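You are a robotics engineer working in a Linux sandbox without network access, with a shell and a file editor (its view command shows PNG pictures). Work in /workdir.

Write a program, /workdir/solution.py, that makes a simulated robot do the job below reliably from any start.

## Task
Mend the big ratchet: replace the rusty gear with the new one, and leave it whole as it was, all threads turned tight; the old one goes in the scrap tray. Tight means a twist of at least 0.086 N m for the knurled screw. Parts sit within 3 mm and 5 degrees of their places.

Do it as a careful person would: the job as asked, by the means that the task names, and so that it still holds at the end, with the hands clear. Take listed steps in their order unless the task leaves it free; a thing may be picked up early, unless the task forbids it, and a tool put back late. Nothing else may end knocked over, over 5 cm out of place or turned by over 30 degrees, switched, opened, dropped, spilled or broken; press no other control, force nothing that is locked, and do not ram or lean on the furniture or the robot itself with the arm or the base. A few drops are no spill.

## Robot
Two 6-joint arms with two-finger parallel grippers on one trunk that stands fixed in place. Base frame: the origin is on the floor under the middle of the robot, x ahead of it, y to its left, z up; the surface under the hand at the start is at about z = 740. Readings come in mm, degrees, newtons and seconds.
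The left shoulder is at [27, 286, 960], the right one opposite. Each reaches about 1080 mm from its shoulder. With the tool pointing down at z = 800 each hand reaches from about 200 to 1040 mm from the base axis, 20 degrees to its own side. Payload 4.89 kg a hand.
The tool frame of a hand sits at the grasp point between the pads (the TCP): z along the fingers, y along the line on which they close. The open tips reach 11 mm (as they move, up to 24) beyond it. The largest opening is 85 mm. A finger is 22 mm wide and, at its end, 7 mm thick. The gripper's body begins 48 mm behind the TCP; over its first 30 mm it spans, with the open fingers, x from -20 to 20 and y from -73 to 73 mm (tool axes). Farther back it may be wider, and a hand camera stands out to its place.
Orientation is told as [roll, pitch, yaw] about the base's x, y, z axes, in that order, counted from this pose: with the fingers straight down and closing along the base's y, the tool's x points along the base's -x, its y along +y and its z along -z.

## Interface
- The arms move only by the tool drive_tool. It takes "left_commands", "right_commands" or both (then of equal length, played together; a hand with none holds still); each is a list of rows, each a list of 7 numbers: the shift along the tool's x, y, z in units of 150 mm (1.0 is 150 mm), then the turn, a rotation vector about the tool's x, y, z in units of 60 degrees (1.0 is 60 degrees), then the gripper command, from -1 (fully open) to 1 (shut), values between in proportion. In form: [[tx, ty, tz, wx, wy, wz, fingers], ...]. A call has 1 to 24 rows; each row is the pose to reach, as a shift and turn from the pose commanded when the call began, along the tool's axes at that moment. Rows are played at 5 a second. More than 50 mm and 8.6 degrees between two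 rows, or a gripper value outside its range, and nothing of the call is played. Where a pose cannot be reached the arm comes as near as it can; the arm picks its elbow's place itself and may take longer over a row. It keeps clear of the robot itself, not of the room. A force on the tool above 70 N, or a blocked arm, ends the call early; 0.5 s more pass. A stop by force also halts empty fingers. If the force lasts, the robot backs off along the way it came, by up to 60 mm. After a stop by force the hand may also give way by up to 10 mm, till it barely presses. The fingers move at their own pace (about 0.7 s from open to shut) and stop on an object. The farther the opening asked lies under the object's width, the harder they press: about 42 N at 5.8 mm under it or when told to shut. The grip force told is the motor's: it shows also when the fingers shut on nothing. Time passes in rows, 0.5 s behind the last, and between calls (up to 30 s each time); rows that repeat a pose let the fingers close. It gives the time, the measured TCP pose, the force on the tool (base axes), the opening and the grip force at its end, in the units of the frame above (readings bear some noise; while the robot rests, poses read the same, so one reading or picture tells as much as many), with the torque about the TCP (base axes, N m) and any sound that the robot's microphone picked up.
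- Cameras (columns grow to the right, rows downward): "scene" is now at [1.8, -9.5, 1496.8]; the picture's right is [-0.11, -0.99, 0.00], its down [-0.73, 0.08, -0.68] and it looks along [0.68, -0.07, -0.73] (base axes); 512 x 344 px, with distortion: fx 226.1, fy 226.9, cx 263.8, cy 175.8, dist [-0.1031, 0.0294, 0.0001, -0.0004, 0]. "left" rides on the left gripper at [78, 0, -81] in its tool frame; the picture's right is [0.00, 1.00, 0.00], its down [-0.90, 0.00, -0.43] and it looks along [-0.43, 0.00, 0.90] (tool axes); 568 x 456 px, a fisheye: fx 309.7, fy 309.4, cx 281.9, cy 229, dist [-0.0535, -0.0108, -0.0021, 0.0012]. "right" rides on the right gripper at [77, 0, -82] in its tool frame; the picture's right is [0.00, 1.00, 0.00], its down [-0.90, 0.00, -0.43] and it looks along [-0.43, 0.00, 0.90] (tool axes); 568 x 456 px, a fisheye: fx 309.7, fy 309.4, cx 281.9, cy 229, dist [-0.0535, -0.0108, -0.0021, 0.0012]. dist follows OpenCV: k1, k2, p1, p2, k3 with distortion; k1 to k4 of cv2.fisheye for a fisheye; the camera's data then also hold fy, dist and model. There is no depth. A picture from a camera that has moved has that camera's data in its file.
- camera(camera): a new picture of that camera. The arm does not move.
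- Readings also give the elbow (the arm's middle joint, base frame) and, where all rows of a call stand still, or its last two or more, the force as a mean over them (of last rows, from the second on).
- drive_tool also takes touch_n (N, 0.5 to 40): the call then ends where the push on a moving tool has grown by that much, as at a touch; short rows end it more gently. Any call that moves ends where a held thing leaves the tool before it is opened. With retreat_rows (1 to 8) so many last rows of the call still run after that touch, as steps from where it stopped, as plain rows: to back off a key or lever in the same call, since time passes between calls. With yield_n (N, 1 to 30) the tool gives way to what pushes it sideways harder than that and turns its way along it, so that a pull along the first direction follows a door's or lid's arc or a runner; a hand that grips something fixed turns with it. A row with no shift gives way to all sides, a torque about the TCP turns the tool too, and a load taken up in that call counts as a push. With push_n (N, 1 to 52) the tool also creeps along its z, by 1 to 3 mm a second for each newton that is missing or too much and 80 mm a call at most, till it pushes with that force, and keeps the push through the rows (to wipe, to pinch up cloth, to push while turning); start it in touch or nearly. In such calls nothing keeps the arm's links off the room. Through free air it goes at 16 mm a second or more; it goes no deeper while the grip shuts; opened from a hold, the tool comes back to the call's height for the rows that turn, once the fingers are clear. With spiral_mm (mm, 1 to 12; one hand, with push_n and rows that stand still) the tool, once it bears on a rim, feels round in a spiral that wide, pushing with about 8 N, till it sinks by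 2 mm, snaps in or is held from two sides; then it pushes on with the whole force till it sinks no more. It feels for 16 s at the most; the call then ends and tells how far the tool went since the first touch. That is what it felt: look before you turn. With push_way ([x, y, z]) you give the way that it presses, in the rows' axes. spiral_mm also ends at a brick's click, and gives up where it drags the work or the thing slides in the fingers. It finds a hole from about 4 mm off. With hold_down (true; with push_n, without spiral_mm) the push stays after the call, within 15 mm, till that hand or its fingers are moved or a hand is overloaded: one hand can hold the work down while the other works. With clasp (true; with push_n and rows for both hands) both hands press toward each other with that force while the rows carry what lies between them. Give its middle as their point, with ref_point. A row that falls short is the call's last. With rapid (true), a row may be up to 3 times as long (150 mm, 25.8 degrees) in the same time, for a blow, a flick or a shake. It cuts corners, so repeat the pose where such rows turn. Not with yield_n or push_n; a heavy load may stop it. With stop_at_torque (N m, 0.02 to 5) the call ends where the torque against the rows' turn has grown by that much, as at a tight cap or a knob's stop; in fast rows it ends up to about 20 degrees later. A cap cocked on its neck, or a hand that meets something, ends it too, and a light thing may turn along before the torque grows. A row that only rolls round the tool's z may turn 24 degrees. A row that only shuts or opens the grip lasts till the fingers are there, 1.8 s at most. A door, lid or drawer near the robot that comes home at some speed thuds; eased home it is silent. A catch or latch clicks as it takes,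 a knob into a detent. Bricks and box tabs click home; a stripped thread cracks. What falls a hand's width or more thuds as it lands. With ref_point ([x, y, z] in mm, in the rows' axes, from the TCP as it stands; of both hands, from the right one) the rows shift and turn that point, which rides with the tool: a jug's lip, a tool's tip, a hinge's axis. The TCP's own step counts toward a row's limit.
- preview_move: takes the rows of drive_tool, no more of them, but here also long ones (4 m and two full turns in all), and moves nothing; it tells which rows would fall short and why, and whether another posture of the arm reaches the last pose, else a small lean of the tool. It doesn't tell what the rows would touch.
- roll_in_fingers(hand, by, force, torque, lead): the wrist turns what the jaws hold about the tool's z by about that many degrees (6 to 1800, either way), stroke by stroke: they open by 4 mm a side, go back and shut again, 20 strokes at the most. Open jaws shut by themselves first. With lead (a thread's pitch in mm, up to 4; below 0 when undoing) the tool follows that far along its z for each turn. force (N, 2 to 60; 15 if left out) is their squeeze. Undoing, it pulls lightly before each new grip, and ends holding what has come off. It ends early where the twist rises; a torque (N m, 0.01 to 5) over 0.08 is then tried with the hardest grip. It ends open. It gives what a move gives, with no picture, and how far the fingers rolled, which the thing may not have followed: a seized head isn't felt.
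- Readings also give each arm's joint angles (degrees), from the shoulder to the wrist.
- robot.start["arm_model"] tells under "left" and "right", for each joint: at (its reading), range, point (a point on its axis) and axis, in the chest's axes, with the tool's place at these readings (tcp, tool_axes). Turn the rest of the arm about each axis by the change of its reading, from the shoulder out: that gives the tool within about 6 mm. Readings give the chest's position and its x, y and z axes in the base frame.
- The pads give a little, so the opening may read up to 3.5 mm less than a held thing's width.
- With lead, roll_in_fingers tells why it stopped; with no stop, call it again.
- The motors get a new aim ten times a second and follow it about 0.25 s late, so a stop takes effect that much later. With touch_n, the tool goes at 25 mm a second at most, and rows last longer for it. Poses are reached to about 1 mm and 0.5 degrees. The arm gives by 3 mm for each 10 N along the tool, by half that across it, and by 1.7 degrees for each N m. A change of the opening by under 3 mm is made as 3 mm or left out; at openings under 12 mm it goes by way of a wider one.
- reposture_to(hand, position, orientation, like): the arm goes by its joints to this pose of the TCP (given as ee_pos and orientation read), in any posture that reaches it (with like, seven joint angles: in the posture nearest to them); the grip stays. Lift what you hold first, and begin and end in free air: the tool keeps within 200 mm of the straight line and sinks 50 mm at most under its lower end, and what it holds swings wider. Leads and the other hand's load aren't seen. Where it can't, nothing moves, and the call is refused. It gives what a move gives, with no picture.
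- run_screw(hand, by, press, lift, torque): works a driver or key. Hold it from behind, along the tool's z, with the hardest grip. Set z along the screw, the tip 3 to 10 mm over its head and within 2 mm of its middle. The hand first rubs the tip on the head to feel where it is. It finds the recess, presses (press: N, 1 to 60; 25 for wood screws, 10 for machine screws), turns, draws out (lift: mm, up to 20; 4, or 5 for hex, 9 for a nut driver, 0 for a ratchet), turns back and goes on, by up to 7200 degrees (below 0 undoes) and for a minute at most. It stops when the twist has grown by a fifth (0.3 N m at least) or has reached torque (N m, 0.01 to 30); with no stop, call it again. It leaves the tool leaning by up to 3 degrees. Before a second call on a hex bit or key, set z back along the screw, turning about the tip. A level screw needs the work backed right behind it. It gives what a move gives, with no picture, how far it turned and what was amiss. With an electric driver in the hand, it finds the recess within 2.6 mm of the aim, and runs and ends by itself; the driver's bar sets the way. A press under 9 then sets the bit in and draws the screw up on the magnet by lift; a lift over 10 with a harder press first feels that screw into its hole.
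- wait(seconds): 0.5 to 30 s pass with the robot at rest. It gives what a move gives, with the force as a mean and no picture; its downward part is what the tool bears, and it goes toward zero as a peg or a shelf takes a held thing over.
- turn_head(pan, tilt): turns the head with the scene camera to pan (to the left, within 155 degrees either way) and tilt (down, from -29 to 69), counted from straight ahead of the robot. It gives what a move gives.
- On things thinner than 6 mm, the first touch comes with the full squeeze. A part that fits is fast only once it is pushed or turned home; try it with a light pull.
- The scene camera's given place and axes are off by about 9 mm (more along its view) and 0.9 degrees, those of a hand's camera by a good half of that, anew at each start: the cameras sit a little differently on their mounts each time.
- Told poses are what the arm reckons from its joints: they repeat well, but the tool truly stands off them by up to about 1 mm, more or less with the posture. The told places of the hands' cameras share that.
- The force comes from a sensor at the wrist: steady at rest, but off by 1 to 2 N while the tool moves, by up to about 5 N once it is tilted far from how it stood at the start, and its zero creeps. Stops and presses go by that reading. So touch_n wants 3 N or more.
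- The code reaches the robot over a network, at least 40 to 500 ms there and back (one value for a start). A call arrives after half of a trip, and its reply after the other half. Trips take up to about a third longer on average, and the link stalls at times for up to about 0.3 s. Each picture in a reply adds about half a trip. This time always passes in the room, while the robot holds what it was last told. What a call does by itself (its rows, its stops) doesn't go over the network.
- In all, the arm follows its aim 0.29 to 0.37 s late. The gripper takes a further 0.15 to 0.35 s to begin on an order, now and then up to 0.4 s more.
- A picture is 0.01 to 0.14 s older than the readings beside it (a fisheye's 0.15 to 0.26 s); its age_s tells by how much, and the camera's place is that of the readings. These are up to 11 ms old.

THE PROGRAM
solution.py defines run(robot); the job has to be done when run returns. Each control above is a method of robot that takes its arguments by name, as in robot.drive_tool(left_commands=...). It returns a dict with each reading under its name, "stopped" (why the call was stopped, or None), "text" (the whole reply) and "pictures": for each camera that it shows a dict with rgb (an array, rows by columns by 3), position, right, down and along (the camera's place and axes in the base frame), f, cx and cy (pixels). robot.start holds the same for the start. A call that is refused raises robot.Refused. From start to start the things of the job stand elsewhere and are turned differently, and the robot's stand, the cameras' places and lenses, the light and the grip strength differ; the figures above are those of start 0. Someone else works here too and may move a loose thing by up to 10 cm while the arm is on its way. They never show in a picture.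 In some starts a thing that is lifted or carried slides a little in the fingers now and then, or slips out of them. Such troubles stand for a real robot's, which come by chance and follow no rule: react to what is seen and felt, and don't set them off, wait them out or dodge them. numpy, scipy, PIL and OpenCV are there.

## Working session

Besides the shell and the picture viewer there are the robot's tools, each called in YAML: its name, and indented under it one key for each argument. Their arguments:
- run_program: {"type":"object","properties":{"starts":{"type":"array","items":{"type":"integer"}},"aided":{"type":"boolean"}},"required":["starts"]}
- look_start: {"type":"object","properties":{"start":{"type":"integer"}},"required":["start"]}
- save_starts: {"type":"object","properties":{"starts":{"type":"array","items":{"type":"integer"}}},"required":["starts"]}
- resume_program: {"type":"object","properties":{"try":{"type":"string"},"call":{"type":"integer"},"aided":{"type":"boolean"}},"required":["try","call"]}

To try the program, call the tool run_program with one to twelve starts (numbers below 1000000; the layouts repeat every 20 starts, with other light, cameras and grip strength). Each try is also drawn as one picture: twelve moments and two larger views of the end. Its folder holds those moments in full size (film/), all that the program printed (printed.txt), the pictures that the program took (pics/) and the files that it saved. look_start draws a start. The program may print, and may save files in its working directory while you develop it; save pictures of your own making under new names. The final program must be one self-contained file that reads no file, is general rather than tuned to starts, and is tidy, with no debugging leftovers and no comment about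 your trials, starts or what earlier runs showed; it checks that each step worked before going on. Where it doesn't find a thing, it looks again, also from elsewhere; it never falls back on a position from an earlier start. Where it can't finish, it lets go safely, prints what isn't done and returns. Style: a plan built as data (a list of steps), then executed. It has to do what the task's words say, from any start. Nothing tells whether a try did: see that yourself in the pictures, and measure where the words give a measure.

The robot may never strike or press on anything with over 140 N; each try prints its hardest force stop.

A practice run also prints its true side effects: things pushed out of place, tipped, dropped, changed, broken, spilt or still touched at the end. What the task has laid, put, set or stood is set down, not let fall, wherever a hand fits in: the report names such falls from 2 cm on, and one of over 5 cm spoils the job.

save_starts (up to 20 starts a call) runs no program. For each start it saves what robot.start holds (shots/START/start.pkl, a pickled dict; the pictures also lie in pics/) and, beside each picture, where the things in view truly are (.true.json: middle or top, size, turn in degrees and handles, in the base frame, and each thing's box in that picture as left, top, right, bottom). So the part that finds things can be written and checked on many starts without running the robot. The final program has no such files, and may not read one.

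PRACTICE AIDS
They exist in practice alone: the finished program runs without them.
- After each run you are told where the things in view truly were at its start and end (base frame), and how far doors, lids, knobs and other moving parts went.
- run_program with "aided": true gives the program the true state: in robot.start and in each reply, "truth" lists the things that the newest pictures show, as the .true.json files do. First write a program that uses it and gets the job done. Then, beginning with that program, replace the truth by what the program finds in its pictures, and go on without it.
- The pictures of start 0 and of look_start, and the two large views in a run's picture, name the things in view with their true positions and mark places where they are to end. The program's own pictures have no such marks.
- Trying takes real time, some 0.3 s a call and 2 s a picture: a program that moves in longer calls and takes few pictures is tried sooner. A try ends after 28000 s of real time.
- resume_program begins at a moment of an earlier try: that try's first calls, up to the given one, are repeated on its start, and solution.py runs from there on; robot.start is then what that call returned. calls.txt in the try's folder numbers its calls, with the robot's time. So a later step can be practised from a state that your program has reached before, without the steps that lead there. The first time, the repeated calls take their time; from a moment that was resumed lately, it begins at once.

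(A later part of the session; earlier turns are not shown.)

```bash
cd /workdir && ls && wc -l src/*.py && cat src/p1_head.py src/p2_*.py
```

```text
__pycache__
dev
pics
runs
shots
solution.py
src
src_A
src_B
start0
   74 src/p1_head.py
  261 src/p2_view.py
  118 src/p3_find.py
  148 src/p4_arm.py
  103 src/p5_job.py
    4 src/p6_rescue.py
  301 src/p7_steps.py
 1009 total
"""Mend the big ratchet: exchange its rusty gear for the new one and close it again.

Lengths are in mm and angles in degrees, in the robot's base frame. The job is the
list PLAN at the end of this file; every step looks, acts and checks its own result.
"""
import contextlib
from collections import namedtuple

import cv2
import numpy as np
from scipy import ndimage, optimize
from scipy.spatial.transform import Rotation

# The parts' dimensions. Heights of fixed things count from the table.
TABLE = 740.0
BODY_TOP = TABLE + 50.0
GEAR_SEAT = TABLE + 23.0
THREADS = {"inner": 53.0, "outer": 90.0}     # from the gear's axis toward the handle
POST, POST_TOP = 165.0, TABLE + 53.0         # the post that holds the handle
PLATE, BOSS, BOSS_WIDTH = 5.0, 14.0, 38.6    # the cover: plate's top, collar's top and width
HEAD, SHANK, HEAD_WIDTH = 14.0, 11.0, 16.7   # a knurled screw
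PITCH, THREAD_DEPTH = 1.0, 5.5
GEAR_HEIGHT, GEAR_RIM, SQUARE = 63.0, 26.5, 19.0
BLOCK_TOP, BLOCK_HOLE = TABLE + 20.0, 22.0   # the screw block; its holes lie this far from its middle
GEAR_BLOCK_LIFT = 8.0                        # a gear in the gear block stands this much higher
TRAY_FLOOR, TRAY_RIM = TABLE + 4.0, TABLE + 32.0

UP = np.array([0.0, 0.0, 1.0])
FINGERS_DOWN = np.diag([-1.0, 1.0, -1.0])
CAMERA_IN_TOOL = np.array([77.5, 0.0, -81.5])

# A thing that stands or lies as it should; z is the height of its square's top or of its underside.
Pose = namedtuple("Pose", "xy yaw z score", defaults=(0.0, 1.0))
# A round part in any attitude: its thickest place, the bearing toward its top end, its lean from upright.
Lie = namedtuple("Lie", "xy yaw z score tilt")
# A round part: its cylinders (from, to, radius) along its axis, counted from its thickest place, and its material.
Part = namedtuple("Part", "name shape material")


class Trouble(Exception):
    """A step could not be done."""


def heading(yaw):
    return np.array([np.cos(np.radians(yaw)), np.sin(np.radians(yaw))])


def bearing(vector):
    return float(np.degrees(np.arctan2(vector[1], vector[0])))


def wrap(angle, period=360.0):
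    return (angle + period / 2) % period - period / 2


def point(xy, z):
    return np.array([xy[0], xy[1], z], float)


def distance(a, b):
    return float(np.linalg.norm(np.subtract(a[:2], b[:2])))


def ramp(value, low, high):
    return np.clip((value - low) / (high - low), 0.0, 1.0)


def attitude(yaw=0.0, pitch=0.0, roll=0.0):
    return Rotation.from_euler("xyz", [roll, pitch, yaw], degrees=True).as_matrix() @ FINGERS_DOWN


def tip_reach(opening):
    """How far the finger tips stand beyond the TCP at this opening."""
    return float(np.interp(opening, [0, 17, 30, 45, 60, 85], [23.4, 23.6, 23.0, 21.1, 18.3, 10.4]))


# ---------------------------------------------------------------------------- pictures

def blur(image, pixels):
    return cv2.GaussianBlur(image.astype(np.float32), (0, 0), pixels)


class View:
    """A hand camera's picture, with the geometry to relate its pixels to the room."""

    def __init__(self, picture, mount, tcp, axes, opening):
        self.rgb = picture["rgb"]
        left, _, right = np.linalg.svd(np.array([picture[k] for k in ("right", "down", "along")], float).T)
        self.told_axes, self.told_place = left @ right, np.array(picture["position"], float)
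        self.focal = np.array([picture["f"], picture["fy"]], float)
        self.centre = np.array([picture["cx"], picture["cy"]], float)
        self.lens = np.array(picture["dist"], float)
        self.tcp, self.tool_axes, self.opening = tcp, axes, opening
        self.set_mount(mount)
        self.smooth = blur(self.rgb, 0.7)
        self.clear = self._clear_of_hand()
        blueness = self.smooth[..., 2] - self.smooth[..., 0]
        self.table_colour = np.median(self.smooth[blueness >= np.percentile(blueness[self.clear], 65)], axis=0)

    def set_mount(self, mount):
        """Correct the told camera pose by a shift and a turn along the camera's own axes."""
        self.place = self.told_place + self.told_axes @ mount[:3]
        self.axes = self.told_axes @ Rotation.from_rotvec(mount[3:], degrees=True).as_matrix()
        return self

    def project(self, points):
        q = (np.asarray(points, float) - self.place) @ self.axes
        radius = np.maximum(np.hypot(q[..., 0], q[..., 1]), 1e-9)
        angle = np.minimum(np.arctan2(radius, q[..., 2]), 1.45)
        bent = angle * np.polyval([*self.lens[::-1], 1.0], angle ** 2)
        return q[..., :2] * (bent / radius)[..., None] * self.focal + self.centre

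    def on_level(self, pixel, z):
        """The point at height z that shows at this pixel."""
        m = (np.asarray(pixel, float) - self.centre) / self.focal
        angle = bent = max(np.linalg.norm(m), 1e-9)
        for _ in range(15):
            angle = bent / np.polyval([*self.lens[::-1], 1.0], angle ** 2)
        ray = self.axes @ np.append(m * np.sin(angle) / bent, np.cos(angle))
        return (self.place + ray * (z - self.place[2]) / ray[2])[:2]

    def _clear_of_hand(self):
        rows, cols = np.indices(self.rgb.shape[:2])
        off_axis = np.hypot((cols - self.centre[0]) / self.focal[0], (rows - self.centre[1]) / self.focal[1])
        clear = (off_axis < 0.86).astype(np.uint8)
        half, tip = self.opening / 2, tip_reach(self.opening)
        boxes = [(13, half - 1.5, half + 15, -20, tip + 2), (21, half - 1.5, half + 32, -45, tip - 36),
                 (21, half + 10, 75, -70, tip - 45), (38, 0, 45, -110, -52)]
        for wide, y0, y1, z0, z1 in boxes:
            for side in (-1, 1):
                corners = np.array([(x, side * y, z) for x in (-wide, wide)
                                    for y in np.linspace(y0, y1, 3) for z in np.linspace(z0, z1, 3)])
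                pixels = self.project(self.tcp + corners @ self.tool_axes.T)
                cv2.fillConvexPoly(clear, cv2.convexHull(pixels.round().astype(np.int32)), 0)
        return clear.astype(bool)

    def sample(self, points, layers=None):
        """The colours (or other layers) at these points of the room, and whether each point is in clear view."""
        at = np.moveaxis(self.project(points).astype(np.float32), -1, 0)[::-1]
        values = [ndimage.map_coordinates(layer, at, order=1, mode="nearest")
                  for layer in layers or np.moveaxis(self.smooth, -1, 0)]
        return np.stack(values, -1), ndimage.map_coordinates(self.clear, at, order=0, mode="constant")

    def tones(self, colours):
        """Lightness, redness and yellowness, as log ratios to the table's colour."""
        q = np.log((colours + 4) / (self.table_colour + 4))
        return q.mean(-1), q[..., 0] - q[..., 1], q[..., 1] - q[..., 2]

    def likeness(self, material):
        """For each pixel, from 0 to 1, how much it looks like the material; 0.5 where the hand hides it."""
        light, red, yellow = self.tones(self.smooth)
        return np.where(self.clear, material(light, blur(red, 1.0), blur(yellow, 1.0)), 0.5)

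    def edginess(self):
        """For each pixel, from 0 to 1, how sharply the colour changes there."""
        shade = np.sqrt(self.smooth / self.table_colour)
        slope = np.sqrt((cv2.Sobel(shade, -1, 1, 0) ** 2 + cv2.Sobel(shade, -1, 0, 1) ** 2).mean(-1))
        return slope / (slope + 0.24) * self.clear


class Map:
    """A square piece of a picture, redrawn as a plan at one height and sorted by material."""

    def __init__(self, view, centre, z, half, step):
        line = np.arange(-half, half + step / 2, step)
        self.xy = np.stack(np.meshgrid(centre[0] + line, centre[1] + line, indexing="ij"), -1)
        self.points, self.step = np.dstack([self.xy, np.full(self.xy.shape[:2], z)]), step
        colours, self.seen = view.sample(self.points)
        self.light, red, yellow = view.tones(colours)
        self.tray = self.seen & (yellow > 1.0) & (red < 0.75)
        self.warm = self.seen & (red > 0.23) & (red < 0.7) & (yellow > 0.29) & (yellow < 1.3)     # wood or brass
        self.black = self.seen & (self.light < -1.45) & (yellow < 0.5)
        self.table = self.seen & (red + yellow < 0.14) & (self.light > -1.3) & (self.light < 0.38)
        self.paper = self.seen & (red + yellow < 0.6) & (self.light > 0.38)

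    def share(self, mask, inner, outer):
        """For each cell, the mask's mean over a ring round it."""
        cells = int(outer / self.step)
        apart = np.hypot(*np.mgrid[-cells:cells + 1, -cells:cells + 1]) * self.step
        ring = ((apart >= inner) & (apart < outer)).astype(np.float32)
        return cv2.filter2D(mask.astype(np.float32), -1, ring / ring.sum())

    def blobs(self, mask, least, most, clean=3.0):
        """The mask's patches with an area within bounds, largest first, each as its points."""
        kernel = cv2.getStructuringElement(cv2.MORPH_ELLIPSE, (int(clean / self.step) | 1,) * 2)
        labels, count = ndimage.label(cv2.morphologyEx(mask.astype(np.uint8), cv2.MORPH_OPEN, kernel))
        areas = np.bincount(labels.ravel()) * self.step ** 2
        return [self.xy[labels == k] for k in np.argsort(-areas) if k and least <= areas[k] <= most]


# An outline is an array of edge points in a thing's own frame: x, y, the edge's normal,
# its height, and its height where the camera sees the wall below it instead.

def circle(x, radius, z, foot=None, start=0.0, end=360.0):
    count = max(int(np.radians(end - start) * radius / 2.0), 12)
    angles = np.radians(start + (np.arange(count) + 0.5) * (end - start) / count)
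    return np.array([(x + radius * np.cos(a), radius * np.sin(a), np.cos(a), np.sin(a), z,
                      z if foot is None else foot) for a in angles])


def rectangle(length, width, z, spacing=2.0):
    rows = []
    for side in (-1, 1):
        rows += [(x, side * width / 2, 0, side, z, z) for x in np.linspace(-1, 1, int(length / spacing)) * (length / 2 - 2)]
        rows += [(side * length / 2, y, side, 0, z, z) for y in np.linspace(-1, 1, int(width / spacing)) * (width / 2 - 2)]
    return np.array(rows)


def teardrop(z, foot):
    big, small, span = 30.0, 14.0, THREADS["outer"]
    angle = np.degrees(np.arccos((big - small) / span))
    parts = [circle(0, big, z, foot, angle, 360 - angle), circle(span, small, z, foot, -angle, angle)]
    for normal in (heading(angle), heading(-angle)):
        ends = big * normal, np.array([span, 0]) + small * normal
        parts.append([(*xy, *normal, z, foot) for xy in np.linspace(*ends, 40)])
    return np.vstack(parts)


def edge_scores(view, outline, poses, width, dark):
    """How well the outline lies on edges of the picture for each pose (x, y, yaw, z), from 0 to 1."""
    turn = np.exp(1j * np.radians(poses[:, 2:3]))
    places = (outline[:, 0] + 1j * outline[:, 1]) * turn + poses[:, :1] + 1j * poses[:, 1:2]
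    normals = (outline[:, 2] + 1j * outline[:, 3]) * turn
    facing = ((complex(*view.place[:2]) - places) * normals.conj()).real > 0
    heights = np.where(facing, outline[:, 5], outline[:, 4]) + poses[:, 3:]
    (outer, seen), (inner, also) = (view.sample(np.stack([p.real, p.imag, heights], -1))
                                    for p in (places + width * normals, places - width * normals))
    step = (outer - inner) / view.table_colour
    if dark:
        strength = np.maximum(step.mean(-1), 0) * (inner.mean(-1) < 0.45 * view.table_colour.mean())
    else:
        strength = np.sqrt((step ** 2).mean(-1) + 4 * step.var(-1))
    return (strength / (strength + 0.2) * seen * also).mean(-1)


def fit_outline(views, outline, guess, reach, turn, rise=0.0, dark=False):
    """The pose, within these bounds of the guess, at which the outline fits the pictures best."""
    best = np.array([*guess.xy, guess.yaw, guess.z], float)
    lever = np.radians(np.hypot(outline[:, 0], outline[:, 1]).max())
    bounds, step = np.array([reach, reach, turn * lever, rise]), float(np.clip(reach / 5, 0.6, 2.0))
    while step > 0.05:
        steps = step * np.array([1.0, 1.0, 1.0, 1.5])
        grid = np.meshgrid(*(np.arange(-n, n + 1) for n in np.round(bounds / steps)))
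        poses = best + np.stack(grid, -1).reshape(-1, 4) * steps / (1, 1, lever, 1)
        points = outline[::max(len(outline) // 38, 1)] if len(poses) > 2000 else outline
        scores = np.concatenate([np.mean([edge_scores(view, points, poses[k:k + 2000], max(step, 0.7), dark)
                                          for view in views], axis=0) for k in range(0, len(poses), 2000)])
        best, bounds, step = poses[scores.argmax()], steps * (bounds > 0), step / 2
    return Pose(best[:2], float(best[2]), float(best[3]), float(scores.max()))


def fit_in_space(views, outline, guess, reach, turn, rise, levels, dark=False):
    """Fit the height too; if it comes out near one of the levels at which the thing can rest, take that."""
    fit = fit_outline(views, outline, guess, reach, turn, rise, dark)
    for level in levels:
        if abs(level - fit.z) < 3.5:
            return fit_outline(views, outline, fit._replace(z=level), 2.4, 2.0, dark=dark)
    return fit


def rims(shape, poses):
    """For each pose (place and axis) and each cylinder of the shape, points round the cylinder's two ends."""
    across = np.cross(poses[:, 3:], (0.6, 0.48, 0.64))
    across /= np.linalg.norm(across, axis=1, keepdims=True)
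    frames = np.stack([across, np.cross(poses[:, 3:], across), poses[:, 3:]], axis=1)
    own = [[(*1.02 * radius * heading(angle), end) for end in ends for angle in range(0, 360, 30)] for *ends, radius in shape]
    return poses[:, None, None, :3] + np.einsum("cpk,nkj->ncpj", own, frames)


def silhouette_scorer(view, part, centre, half):
    """A function that tells how well the part, in poses near this centre, stands out in the picture."""
    size, scale = 130, 65 * np.linalg.norm(centre - view.place) / (half * view.focal[0])
    corner = size / 2 - scale * view.project(centre)
    like, edges = (cv2.warpAffine(blur(layer, 0.4 / scale), np.column_stack([scale * np.eye(2), corner]), (size, size))
                   for layer in (view.likeness(part.material), view.edginess()))
    wide, narrow = (cv2.getStructuringElement(cv2.MORPH_ELLIPSE, (n, n)) for n in (7, 3))

    def score(cylinders):
        inside = np.zeros((size, size), np.uint8)
        for pixels in cylinders:
            cv2.fillConvexPoly(inside, cv2.convexHull(pixels), 1, shift=4)
        around, border = cv2.dilate(inside, wide) - inside, inside - cv2.erode(inside, narrow)
        return cv2.mean(like, inside)[0] - cv2.mean(like, around)[0] + 1.2 * cv2.mean(edges, border)[0]

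    return lambda points: [score(c) for c in (16 * (scale * view.project(points) + corner)).astype(np.int32)]


def fit_part(views, part, xy, reach):
    """How the part lies near xy: many guesses are bettered by random steps, and the worse ones dropped."""
    length, centre, chance = part.shape[-1][1] - part.shape[0][0], point(xy, TABLE + 42), np.random.default_rng(0)
    scorers = [silhouette_scorer(view, part, centre, 0.8 * length + reach + 8) for view in views]
    poses, scores = np.hstack([np.tile(centre, (48, 1)), chance.normal(size=(48, 3))]), np.full(48, -1.0)
    for spread, count in zip([None, *np.geomspace(0.25, 0.015, 16)], np.geomspace(48, 2, 17).astype(int)):
        best = np.argsort(-scores)[:count]
        if spread:
            steps = chance.normal(size=(count, 600 // count, 6)) * spread * np.repeat([length / 3, 1], 3)
            steps *= chance.uniform(0.3, 1.2, (count, 600 // count, 1))
            steps[:, 0] = 0
        else:
            steps = chance.uniform(-1, 1, (count, 60, 6)) * (reach, reach, 36, 0, 0, 0)
        trials = poses[best, None] + steps
        trials[..., 3:] /= np.linalg.norm(trials[..., 3:], axis=-1, keepdims=True)
        points = rims(part.shape, trials.reshape(-1, 6))
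        marks = np.mean([scorer(points) for scorer in scorers], axis=0).reshape(count, -1)
        marks -= 0.02 * np.maximum(TABLE - points[..., 2].min((1, 2)), 0).reshape(count, -1)     # not into the table
        poses, scores = trials[np.arange(count), marks.argmax(1)], marks.max(1)
    pose = poses[scores.argmax()]
    return Lie(pose[:2], bearing(pose[3:]), pose[2], scores.max(), np.degrees(np.arccos(pose[5])))


def hole_centre(view, xy, z, radius):
    """The middle of the dark hole near xy, or None if there is no hole of about this radius."""
    for _ in range(4):
        plan = Map(view, xy, z, radius + 3.5, 0.2)
        apart = np.linalg.norm(plan.xy - xy, axis=-1)
        shade = np.exp(plan.light)
        around = np.median(shade[(apart > radius + 1.5) & (apart < radius + 3.5)])
        weight = np.clip((0.85 - shade / around) / 0.3, 0, 1) * (apart < radius + 1.5)
        size = np.sqrt(weight.sum() / np.pi) * plan.step
        if size < 0.4 * radius:
            return None
        xy = np.tensordot(weight, plan.xy, 2) / weight.sum()
    return xy if 0.7 * radius < size < 1.3 * radius and plan.seen[apart < radius].all() else None


def fit_mount(sights, marks, unknowns=()):
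    """The camera's mount that best explains the sights: pictures, and the pixels at which they show marks(*unknowns)."""
    def misfit(x):
        return np.concatenate([((view.set_mount(x[:6]).project(marks(*x[6:])) - pixels) / 0.3).ravel()
                               for view, pixels in sights] + [x[:3] / 5.0, x[3:6] / 0.5])

    fit = optimize.least_squares(misfit, [*np.zeros(6), *unknowns])
    if np.abs(fit.fun).max() > 8:
        raise Trouble("the camera's sights do not agree")
    return fit.x[:6]
```

```bash
cd /workdir && cat src/p3_*.py
```

```text
# ---------------------------------------------------------------------------- finding things

def rust(light, red, yellow):
    return ramp(red, 0.45, 0.75) * ramp(yellow - 1.4 * red, 0.1, -0.2)


def brass(light, red, yellow):
    """Brass is yellower than the wood, and mostly darker."""
    signs = ramp(yellow - 1.25 * red, 0.0, 0.12) + ramp(yellow, 0.5, 0.6) + 2 * ramp(light, -0.6, -1.6)
    return ramp(signs, 0.0, 2.5) * ramp(yellow, 0.22, 0.42) * ramp(yellow, 1.3, 1.0) * ramp(red, 0.75, 0.6)


def steel(light, red, yellow):
    """Steel is grey; where it mirrors the blue table, its teeth show it."""
    shade = np.exp(light / 2)
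    teeth = blur(cv2.medianBlur(np.abs(shade - blur(shade, 2.0)).astype(np.float32), 5), 1.5)
    grey = ramp(red + yellow, 0.06, 0.2) * ramp(light, -2.0, -1.4)
    return np.maximum(grey, ramp(teeth, 0.012, 0.03)) * ramp(red + yellow, 0.75, 0.55)


GEAR_SHAPE = ((-20.0, -17.0, 12.0), (-17.0, 6.5, 20.3), (6.5, 22.0, 13.5), (22.0, 43.0, 11.0))
OLD_GEAR, NEW_GEAR = Part("the rusty gear", GEAR_SHAPE, rust), Part("the new gear", GEAR_SHAPE, steel)
SCREW = Part("a fallen screw", ((-20.0, -9.0, 2.5), (-9.0, -5.0, 5.0), (-5.0, 5.0, HEAD_WIDTH / 2)), brass)

CHAMFER = 0.8
COVER_OUTLINE = teardrop(PLATE, 0.0)
BLOCK_OUTLINE = rectangle(84.0, 40.0, 0.0)
SQUARE_OUTLINE = rectangle(SQUARE, SQUARE, -CHAMFER, 1.0)
RATCHET_OUTLINE = ((-36, -20, 0, 104, 540), (0, 29, 36, 18, 18))     # half its width along its length, with a margin
HEAD_OUTLINE = circle(0.0, HEAD_WIDTH / 2, -CHAMFER)


def whole_map(view, z):
    return Map(view, view.on_level(view.centre, z), z, 1.2 * (view.place[2] - z), 2.0)


def extent(patch):
    """A patch's middle, the bearing of its long side, its length and its width."""
    middle, (length, width), yaw = cv2.minAreaRect(patch.astype(np.float32))
    return np.array(middle), yaw + 90 * (width > length), max(length, width), min(length, width)


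def best_of(fits, least):
    return max((fit for fit in fits if fit and fit.score >= least), key=lambda fit: fit.score, default=None)


def girth(part):
    return 2 * max(radius for _, _, radius in part.shape)


def spots_of(part, view, z=TABLE + 25, ratchet=None):
    """Places where something of the part's size and material stands out, the likeliest first.

    The leaflet is left out, and so is the ratchet's own steel if its pose is given.
    """
    plan, radius = whole_map(view, z), 0.43 * girth(part)
    like = view.sample(plan.points, [view.likeness(part.material)])[0][..., 0] * plan.seen
    if ratchet:
        above = view.place + (plan.points - view.place) * (view.place[2] - BODY_TOP + 12) / (view.place[2] - z)
        along, across = ((above[..., :2] - ratchet.xy) @ heading(ratchet.yaw + turn) for turn in (0, 90))
        like[np.abs(across) < np.interp(along, *RATCHET_OUTLINE, left=0, right=0)] = 0
    score = plan.share(like, 0, radius) - plan.share(like, 1.6 * radius, 2.3 * radius)
    peaks = (score == ndimage.maximum_filter(score, int(4 * radius / plan.step))) & (score > 0.4)
    peaks &= plan.share(plan.paper, 25, 45) < 0.15
    return [Pose(xy, 0.0, z) for xy in plan.xy[peaks][np.argsort(-score[peaks])]]


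def find_ratchet(view):
    """The closed ratchet: the rusty square with the black cover round it."""
    fits = []
    for spot in spots_of(OLD_GEAR, view, BODY_TOP + 15):
        tail = Map(view, spot.xy, BODY_TOP + PLATE, 90, 2.0)
        if tail.black.any():
            guess = Pose(spot.xy, bearing(tail.xy[tail.black].mean(0) - spot.xy), BODY_TOP)
            fits.append(fit_outline([view], COVER_OUTLINE, guess, 18, 22, dark=True))
    return best_of(fits, 0.22)


def find_cover(view):
    """The cover, lying on the table."""
    plan, fits = whole_map(view, TABLE + PLATE), []
    for patch in plan.blobs(ndimage.binary_fill_holes(plan.black), 4000, 9500, clean=9):
        middle, yaw, _, _ = extent(patch)
        yaw += 180 * ((patch.mean(0) - middle) @ heading(yaw) > 0)
        fits.append(fit_outline([view], COVER_OUTLINE, Pose(middle - 37 * heading(yaw), yaw, TABLE), 12, 14, dark=True))
    return best_of(fits, 0.42)


def find_block(view):
    """The wooden block that has two holes for the screws."""
    plan, fits = whole_map(view, BLOCK_TOP), []
    for patch in plan.blobs(ndimage.binary_fill_holes(plan.warm), 2300, 6500, clean=7):
        middle, yaw, length, width = extent(patch)
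        if 68 < length < 120 and 30 < width < 0.7 * length:
            fits.append(fit_outline([view], BLOCK_OUTLINE, Pose(middle, wrap(yaw + 90, 180) - 90, BLOCK_TOP), 10, 8))
    return best_of(fits, 0.28)


def block_holes(x, y, yaw):
    return [point((x, y) + side * BLOCK_HOLE * heading(yaw), BLOCK_TOP) for side in (-1, 1)]


def find_tray(view):
    """The yellow tray, if all of it is in view."""
    plan = whole_map(view, TRAY_RIM)
    for patch in plan.blobs(ndimage.binary_fill_holes(ndimage.binary_closing(plan.tray, iterations=2)), 9000, 26000):
        middle, yaw, length, width = extent(patch)
        if 125 < length < 175 and 108 < width < 155:
            return Pose(middle, yaw, TRAY_FLOOR)
    return None


def find_head(view, xy, z):
    """A screw's head near xy whose top is at about this height."""
    head = best_of([fit_outline([view], HEAD_OUTLINE, Pose(xy, 0.0, z), 3.0, 0.0)], 0.33)
    return head if head and Map(view, head.xy, z, 4, 1.0).warm.mean() > 0.6 else None
```

```bash
cd /workdir && cat src/p4_*.py src/p5_*.py src/p6_*.py
```

```text
# ---------------------------------------------------------------------------- moving an arm

TRAVEL = TABLE + 135.0        # a TCP this high clears everything on the table
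SURVEY = TABLE + 260.0
OPEN, SHUT = 85.0, 0.0
TOUCH = 5.0


class Slipped(Trouble):
    """The thing in the fingers has left them."""


class OutOfReach(Trouble):
    """The arm does not get to where it was sent."""


def line(start, end, step):
    """The poses, one a row, that lead straight from start to end."""
    way = end - start
    length, tilt, turn = np.linalg.norm(way[:3]), np.linalg.norm(way[4:]), np.linalg.norm(way[3:])
    rows = min(turn / 8.0, max(turn / 23.7, length / 0.4, tilt / 0.2))     # a pure roll may go faster
    count = int(np.ceil(max(rows, length / step)))
    return [start + way * k / count for k in range(1, count + 1)]


class Arm:
    """One arm. Each move is reckoned from the measured pose, so that errors never add up."""

    def __init__(self, robot, side):
        self.robot, self.side, self.sign = robot, side, 1 if side == "left" else -1
        self.shoulder, self.rest = (27.0, 286.0 * self.sign), point((520.0, 430.0 * self.sign), SURVEY)
        self.mount = np.zeros(6)
        self.grip, self.load, self.taken_at = OPEN, None, None
        self._note(robot.start)

    def _note(self, reply):
        read = lambda name: reply[f"{self.side}_{name}"]
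        self.pos = np.array(read("ee_pos"), float)
        self.roll, self.pitch, self.yaw = read("orientation")
        self.axes = attitude(self.yaw, self.pitch, self.roll)
        self.twist, self.opening, self.stopped = read("ft_torque")[2], read("opening"), reply["stopped"]

    def _play(self, poses, **options):
        """Play poses (x, y, z, yaw, pitch, roll); tell whether a stop asked for in the options came."""
        rows, last = [], np.zeros(3)
        for pose in poses:
            turn = Rotation.from_matrix(self.axes.T @ attitude(*pose[3:])).as_rotvec(degrees=True)
            if np.linalg.norm(turn - last) > 180:
                turn *= 1 - 360 / np.linalg.norm(turn)
            last = turn
            rows.append([*map(float, self.axes.T @ (pose[:3] - self.pos) / 150), *map(float, turn / 60),
                         1 - 2 * self.grip / OPEN])
        try:
            self._note(self.robot.drive_tool(**{f"{self.side}_commands": rows}, **options))
        except self.robot.Refused as refusal:
            raise Trouble(f"a move was refused: {refusal}") from refusal
        if self.load and self.opening < self.load - 6:
            self.load = None
            raise Slipped("it slipped out of the fingers")
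        if self.stopped and not options:
            raise Trouble(self.stopped)
        return bool(self.stopped)

    @property
    def pose(self):
        return np.array([*self.pos, self.yaw, self.pitch, self.roll])

    def move(self, place=None, yaw=None, pitch=0.0, step=40.0, via=(), **options):
        """Go straight, or through the points in `via`, by `step` a row; place and yaw stay unless given."""
        way = np.array([*(self.pos if place is None else place), self.yaw if yaw is None else yaw, pitch, 0.0]) - self.pose
        # The arm takes whole millimetres along the tool's axes, and half degrees.
        goal = self.pose + [*self.axes @ np.round(self.axes.T @ way[:3]), *np.round(way[3:] * 2) / 2]
        poses, start = [], self.pose
        for corner in via:
            end = np.append(corner, (goal if distance(corner, start) > 12 else start)[3:])
            poses, start = poses + line(start, end, step) + [end], end
        poses += line(start, goal, step)
        return any(self._play(poses[k:k + 24], **options) for k in range(0, len(poses), 24))

    def rise(self, z):
        if self.pos[2] < z - 3:
            self.move(point(self.pos, z), pitch=self.pitch, step=15 if self.load else 35)

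    def travel(self, place, yaw=0.0, pitch=0.0, over=TRAVEL, via=(), within=8.0):
        """Go up until everything is cleared, across, and down again."""
        corners = [point(xy, over) for xy in via]
        if distance(self.pos, place) > 12:
            corners = [point(self.pos, over)] * int(self.pos[2] < over - 3) + corners
            corners += [point(place, over)] * int(place[2] < over - 3)
        self.move(place, yaw, pitch, 30 if self.load else 45, corners)
        if np.linalg.norm(self.pos - place) > within:
            raise OutOfReach(f"the {self.side} arm does not reach {np.round(place)}")

        if opening != self.grip:
            self.grip, self.load = opening, None
            self._play([self.pose])

    def take(self, width):
        """Shut the fingers, and make sure that something of this width is between them."""
        self.set_grip(SHUT)
        if not width - 3.5 < self.opening < width + 2.5:
            self._play([self.pose] * 3)
        if not width - 3.5 < self.opening < width + 2.5:
            raise Trouble(f"the fingers closed to {self.opening} mm where {width} mm were due")
        self.load, self.taken_at = width, self.pose

    def reach_down(self, xy, z, yaw, early=3.0):
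        """Bring the open fingers down round a thing; they may touch down only so much early."""
        self.move(point(xy, min(self.pos[2], z + 25)), yaw)
        if self.move(point(xy, z), yaw, step=5.0, touch_n=TOUCH + 3):
            if self.pos[2] > z + early:
                raise Trouble("the fingers met something on their way down")
            z = self.pos[2] + 1
        self.move(point(xy, z), yaw)

    def set_in(self, xy, z, yaw, feel=False):
        """Lower the load by touch to its seat, due at z; if it meets the seat's rim, feel for the way in."""
        if not self.move(point(xy, z - 10), yaw, step=2.5, via=[point(xy, self.pos[2] - 1)], touch_n=TOUCH):
            raise Trouble("nothing was met where the seat should be")
        if feel and self.pos[2] > z + 2:
            self._play([self.pose] * 3, push_n=6.0, spiral_mm=3.0)
        if self.pos[2] > z + 9:
            raise Trouble("something is in the way of the seat")

    def let_go(self):
        """Put back whatever is still held, and lift the open hand clear."""
        if self.load and np.linalg.norm(self.pos - self.taken_at[:3]) > 8:
            x, y, z, yaw, _, _ = self.taken_at
            with contextlib.suppress(Trouble):
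                self.travel(point((x, y), z + 40), yaw, over=TRAVEL + 20)
                self.set_in((x, y), z, yaw, feel=True)
        if self.grip == SHUT:
            self.set_grip(min(self.opening + 12, OPEN))
        self.rise(TRAVEL)

    def look(self):
        self._note(self.robot.wait(seconds=0.5))
        picture = self.robot.camera(camera=self.side)["pictures"][self.side]
        return View(picture, self.mount, self.pos, self.axes, self.opening)

    def peer(self, xy, z=TRAVEL):
        """Take a picture from almost straight above xy, with the fingers out of the way."""
        pitch = np.clip((815 - distance(xy, self.shoulder) - 0.7 * (z - TRAVEL)) / 5, 0.0, 15.0)   # less at full stretch
        self.travel(point(xy + np.array([35.0, 0.0]), z), pitch=pitch, within=40.0)
        return self.look()


# ---------------------------------------------------------------------------- looking for things

LOOKOUTS = [(590, 60), (690, 10), (690, 240), (500, 250), (500, -130), (690, -170)]   # y toward the arm's own side
SEATED_GEAR_TOP = GEAR_SEAT + GEAR_HEIGHT
GEAR_TOPS = (TABLE + GEAR_HEIGHT, TABLE + GEAR_BLOCK_LIFT + GEAR_HEIGHT, SEATED_GEAR_TOP)
HEAD_TOP = BODY_TOP + PLATE + HEAD


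class Job:
    """The two arms, and where things were last seen."""

    def __init__(self, robot):
        self.left, self.right = Arm(robot, "left"), Arm(robot, "right")
        self.ratchet = self.tray = None
        self.cover, self.old_gear, self.new_gear = [], [], []

    def thread(self, name):
        return self.ratchet.xy + THREADS[name] * heading(self.ratchet.yaw)

    @property
    def yaw(self):
        """The hand's yaw at which the fingers close along the ratchet."""
        return wrap(self.ratchet.yaw + 90, 180)


def search(arm, name, spots, inspect, hints=()):
    """Find a thing: first at the hinted places, then at those spotted from one lookout after another."""
    def places():
        yield from hints
        for x, y in LOOKOUTS:
            arm.travel(point((x, y * arm.sign), SURVEY), pitch=8.0, within=80.0)
            yield from spots(arm.look())

    for place in filter(None, places()):
        with contextlib.suppress(OutOfReach):
            found = inspect(place)
            if found:
                return found
    raise Trouble(f"{name} is nowhere to be seen")


def look_at_block(job):
    return search(job.right, "the screw block", lambda view: [find_block(view)],
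                  lambda spot: find_block(job.right.peer(spot.xy)))


def look_at_tray(job):
    """Find the scrap tray; give the picture that shows it."""
    def inspect(spot):
        view = job.left.peer(spot.xy, TRAVEL + 65)
        tray = find_tray(view)
        if tray and distance(tray.xy, spot.xy) > 25:
            view = job.left.peer(tray.xy, TRAVEL + 65)
            tray = find_tray(view)
        return tray and (tray, view)

    job.tray, view = search(job.left, "the scrap tray", lambda view: [find_tray(view)], inspect, [job.tray])
    return view


def inspect_gear(arm, spot, spots=None):
    """Measure, from two sides, the square of a gear that stands at about this spot."""
    arm.rise(TRAVEL)
    arm.set_grip(OPEN)
    xy, views = spot.xy, []
    if spots:
        nearby = [near.xy for near in spots(arm.peer(xy, TRAVEL + 10)) if distance(near.xy, xy) < 120]
        xy = min(nearby, key=lambda near: distance(near, xy), default=xy)
    for yaw in (-30.0, 30.0):
        arm.travel(point(xy, TRAVEL - 15), yaw, over=TRAVEL - 15)
        views.append(arm.look())
    return best_of([fit_in_space(views, SQUARE_OUTLINE, Pose(xy, 0.0, SEATED_GEAR_TOP - 12), 10, 45, 18, GEAR_TOPS)], 0.35)


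def inspect_cover(arm, spot):
    """Measure the cover, which lies at about this spot, on the table or on the ratchet."""
    arm.rise(TRAVEL)
    arm.set_grip(OPEN)
    views = [arm.peer(spot.xy + THREADS["inner"] * heading(spot.yaw))]
    cover = best_of([find_cover(views[0]), fit_outline(views, COVER_OUTLINE, spot, 10, 20, dark=True)], 0.33)
    if not cover:
        return None
    middle = cover.xy + THREADS["inner"] * heading(cover.yaw)
    arm.travel(point(middle, cover.z + 70), wrap(cover.yaw + 90, 180), over=TRAVEL - 15)
    views.append(arm.look())
    return best_of([fit_in_space(views, COVER_OUTLINE, cover, 5, 2, 15, (spot.z, TABLE, BODY_TOP), dark=True)], 0.33)


def free_spot(job, behind, ahead, aside):
    """The nearest bare place in front of the ratchet that has this much room, along the ratchet and across."""
    job.right.travel(point(job.ratchet.xy + (-150, -30), SURVEY), pitch=8.0)
    plan = whole_map(job.right.look(), TABLE)
    offsets = np.moveaxis(np.mgrid[-90:91, -90:91], 0, -1) * plan.step
    along, across = offsets @ heading(job.ratchet.yaw), offsets @ heading(job.ratchet.yaw + 90)
    room = (along > -behind) & (along < ahead) & (np.abs(across) < aside)
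    bare = ndimage.binary_closing(plan.table, iterations=2)
    free = cv2.erode(bare.astype(np.uint8), room.astype(np.uint8), borderValue=0) > 0
    spots = plan.xy[free & (plan.xy[..., 0] < job.ratchet.xy[0]) & (plan.xy[..., 0] > 330)]
    if not len(spots):
        raise Trouble("there is no bare place on the table")
    return spots[np.linalg.norm(spots - job.ratchet.xy, axis=1).argmin()]


def rescue_screw(job, name):
    raise Trouble("the screw has fallen")
```

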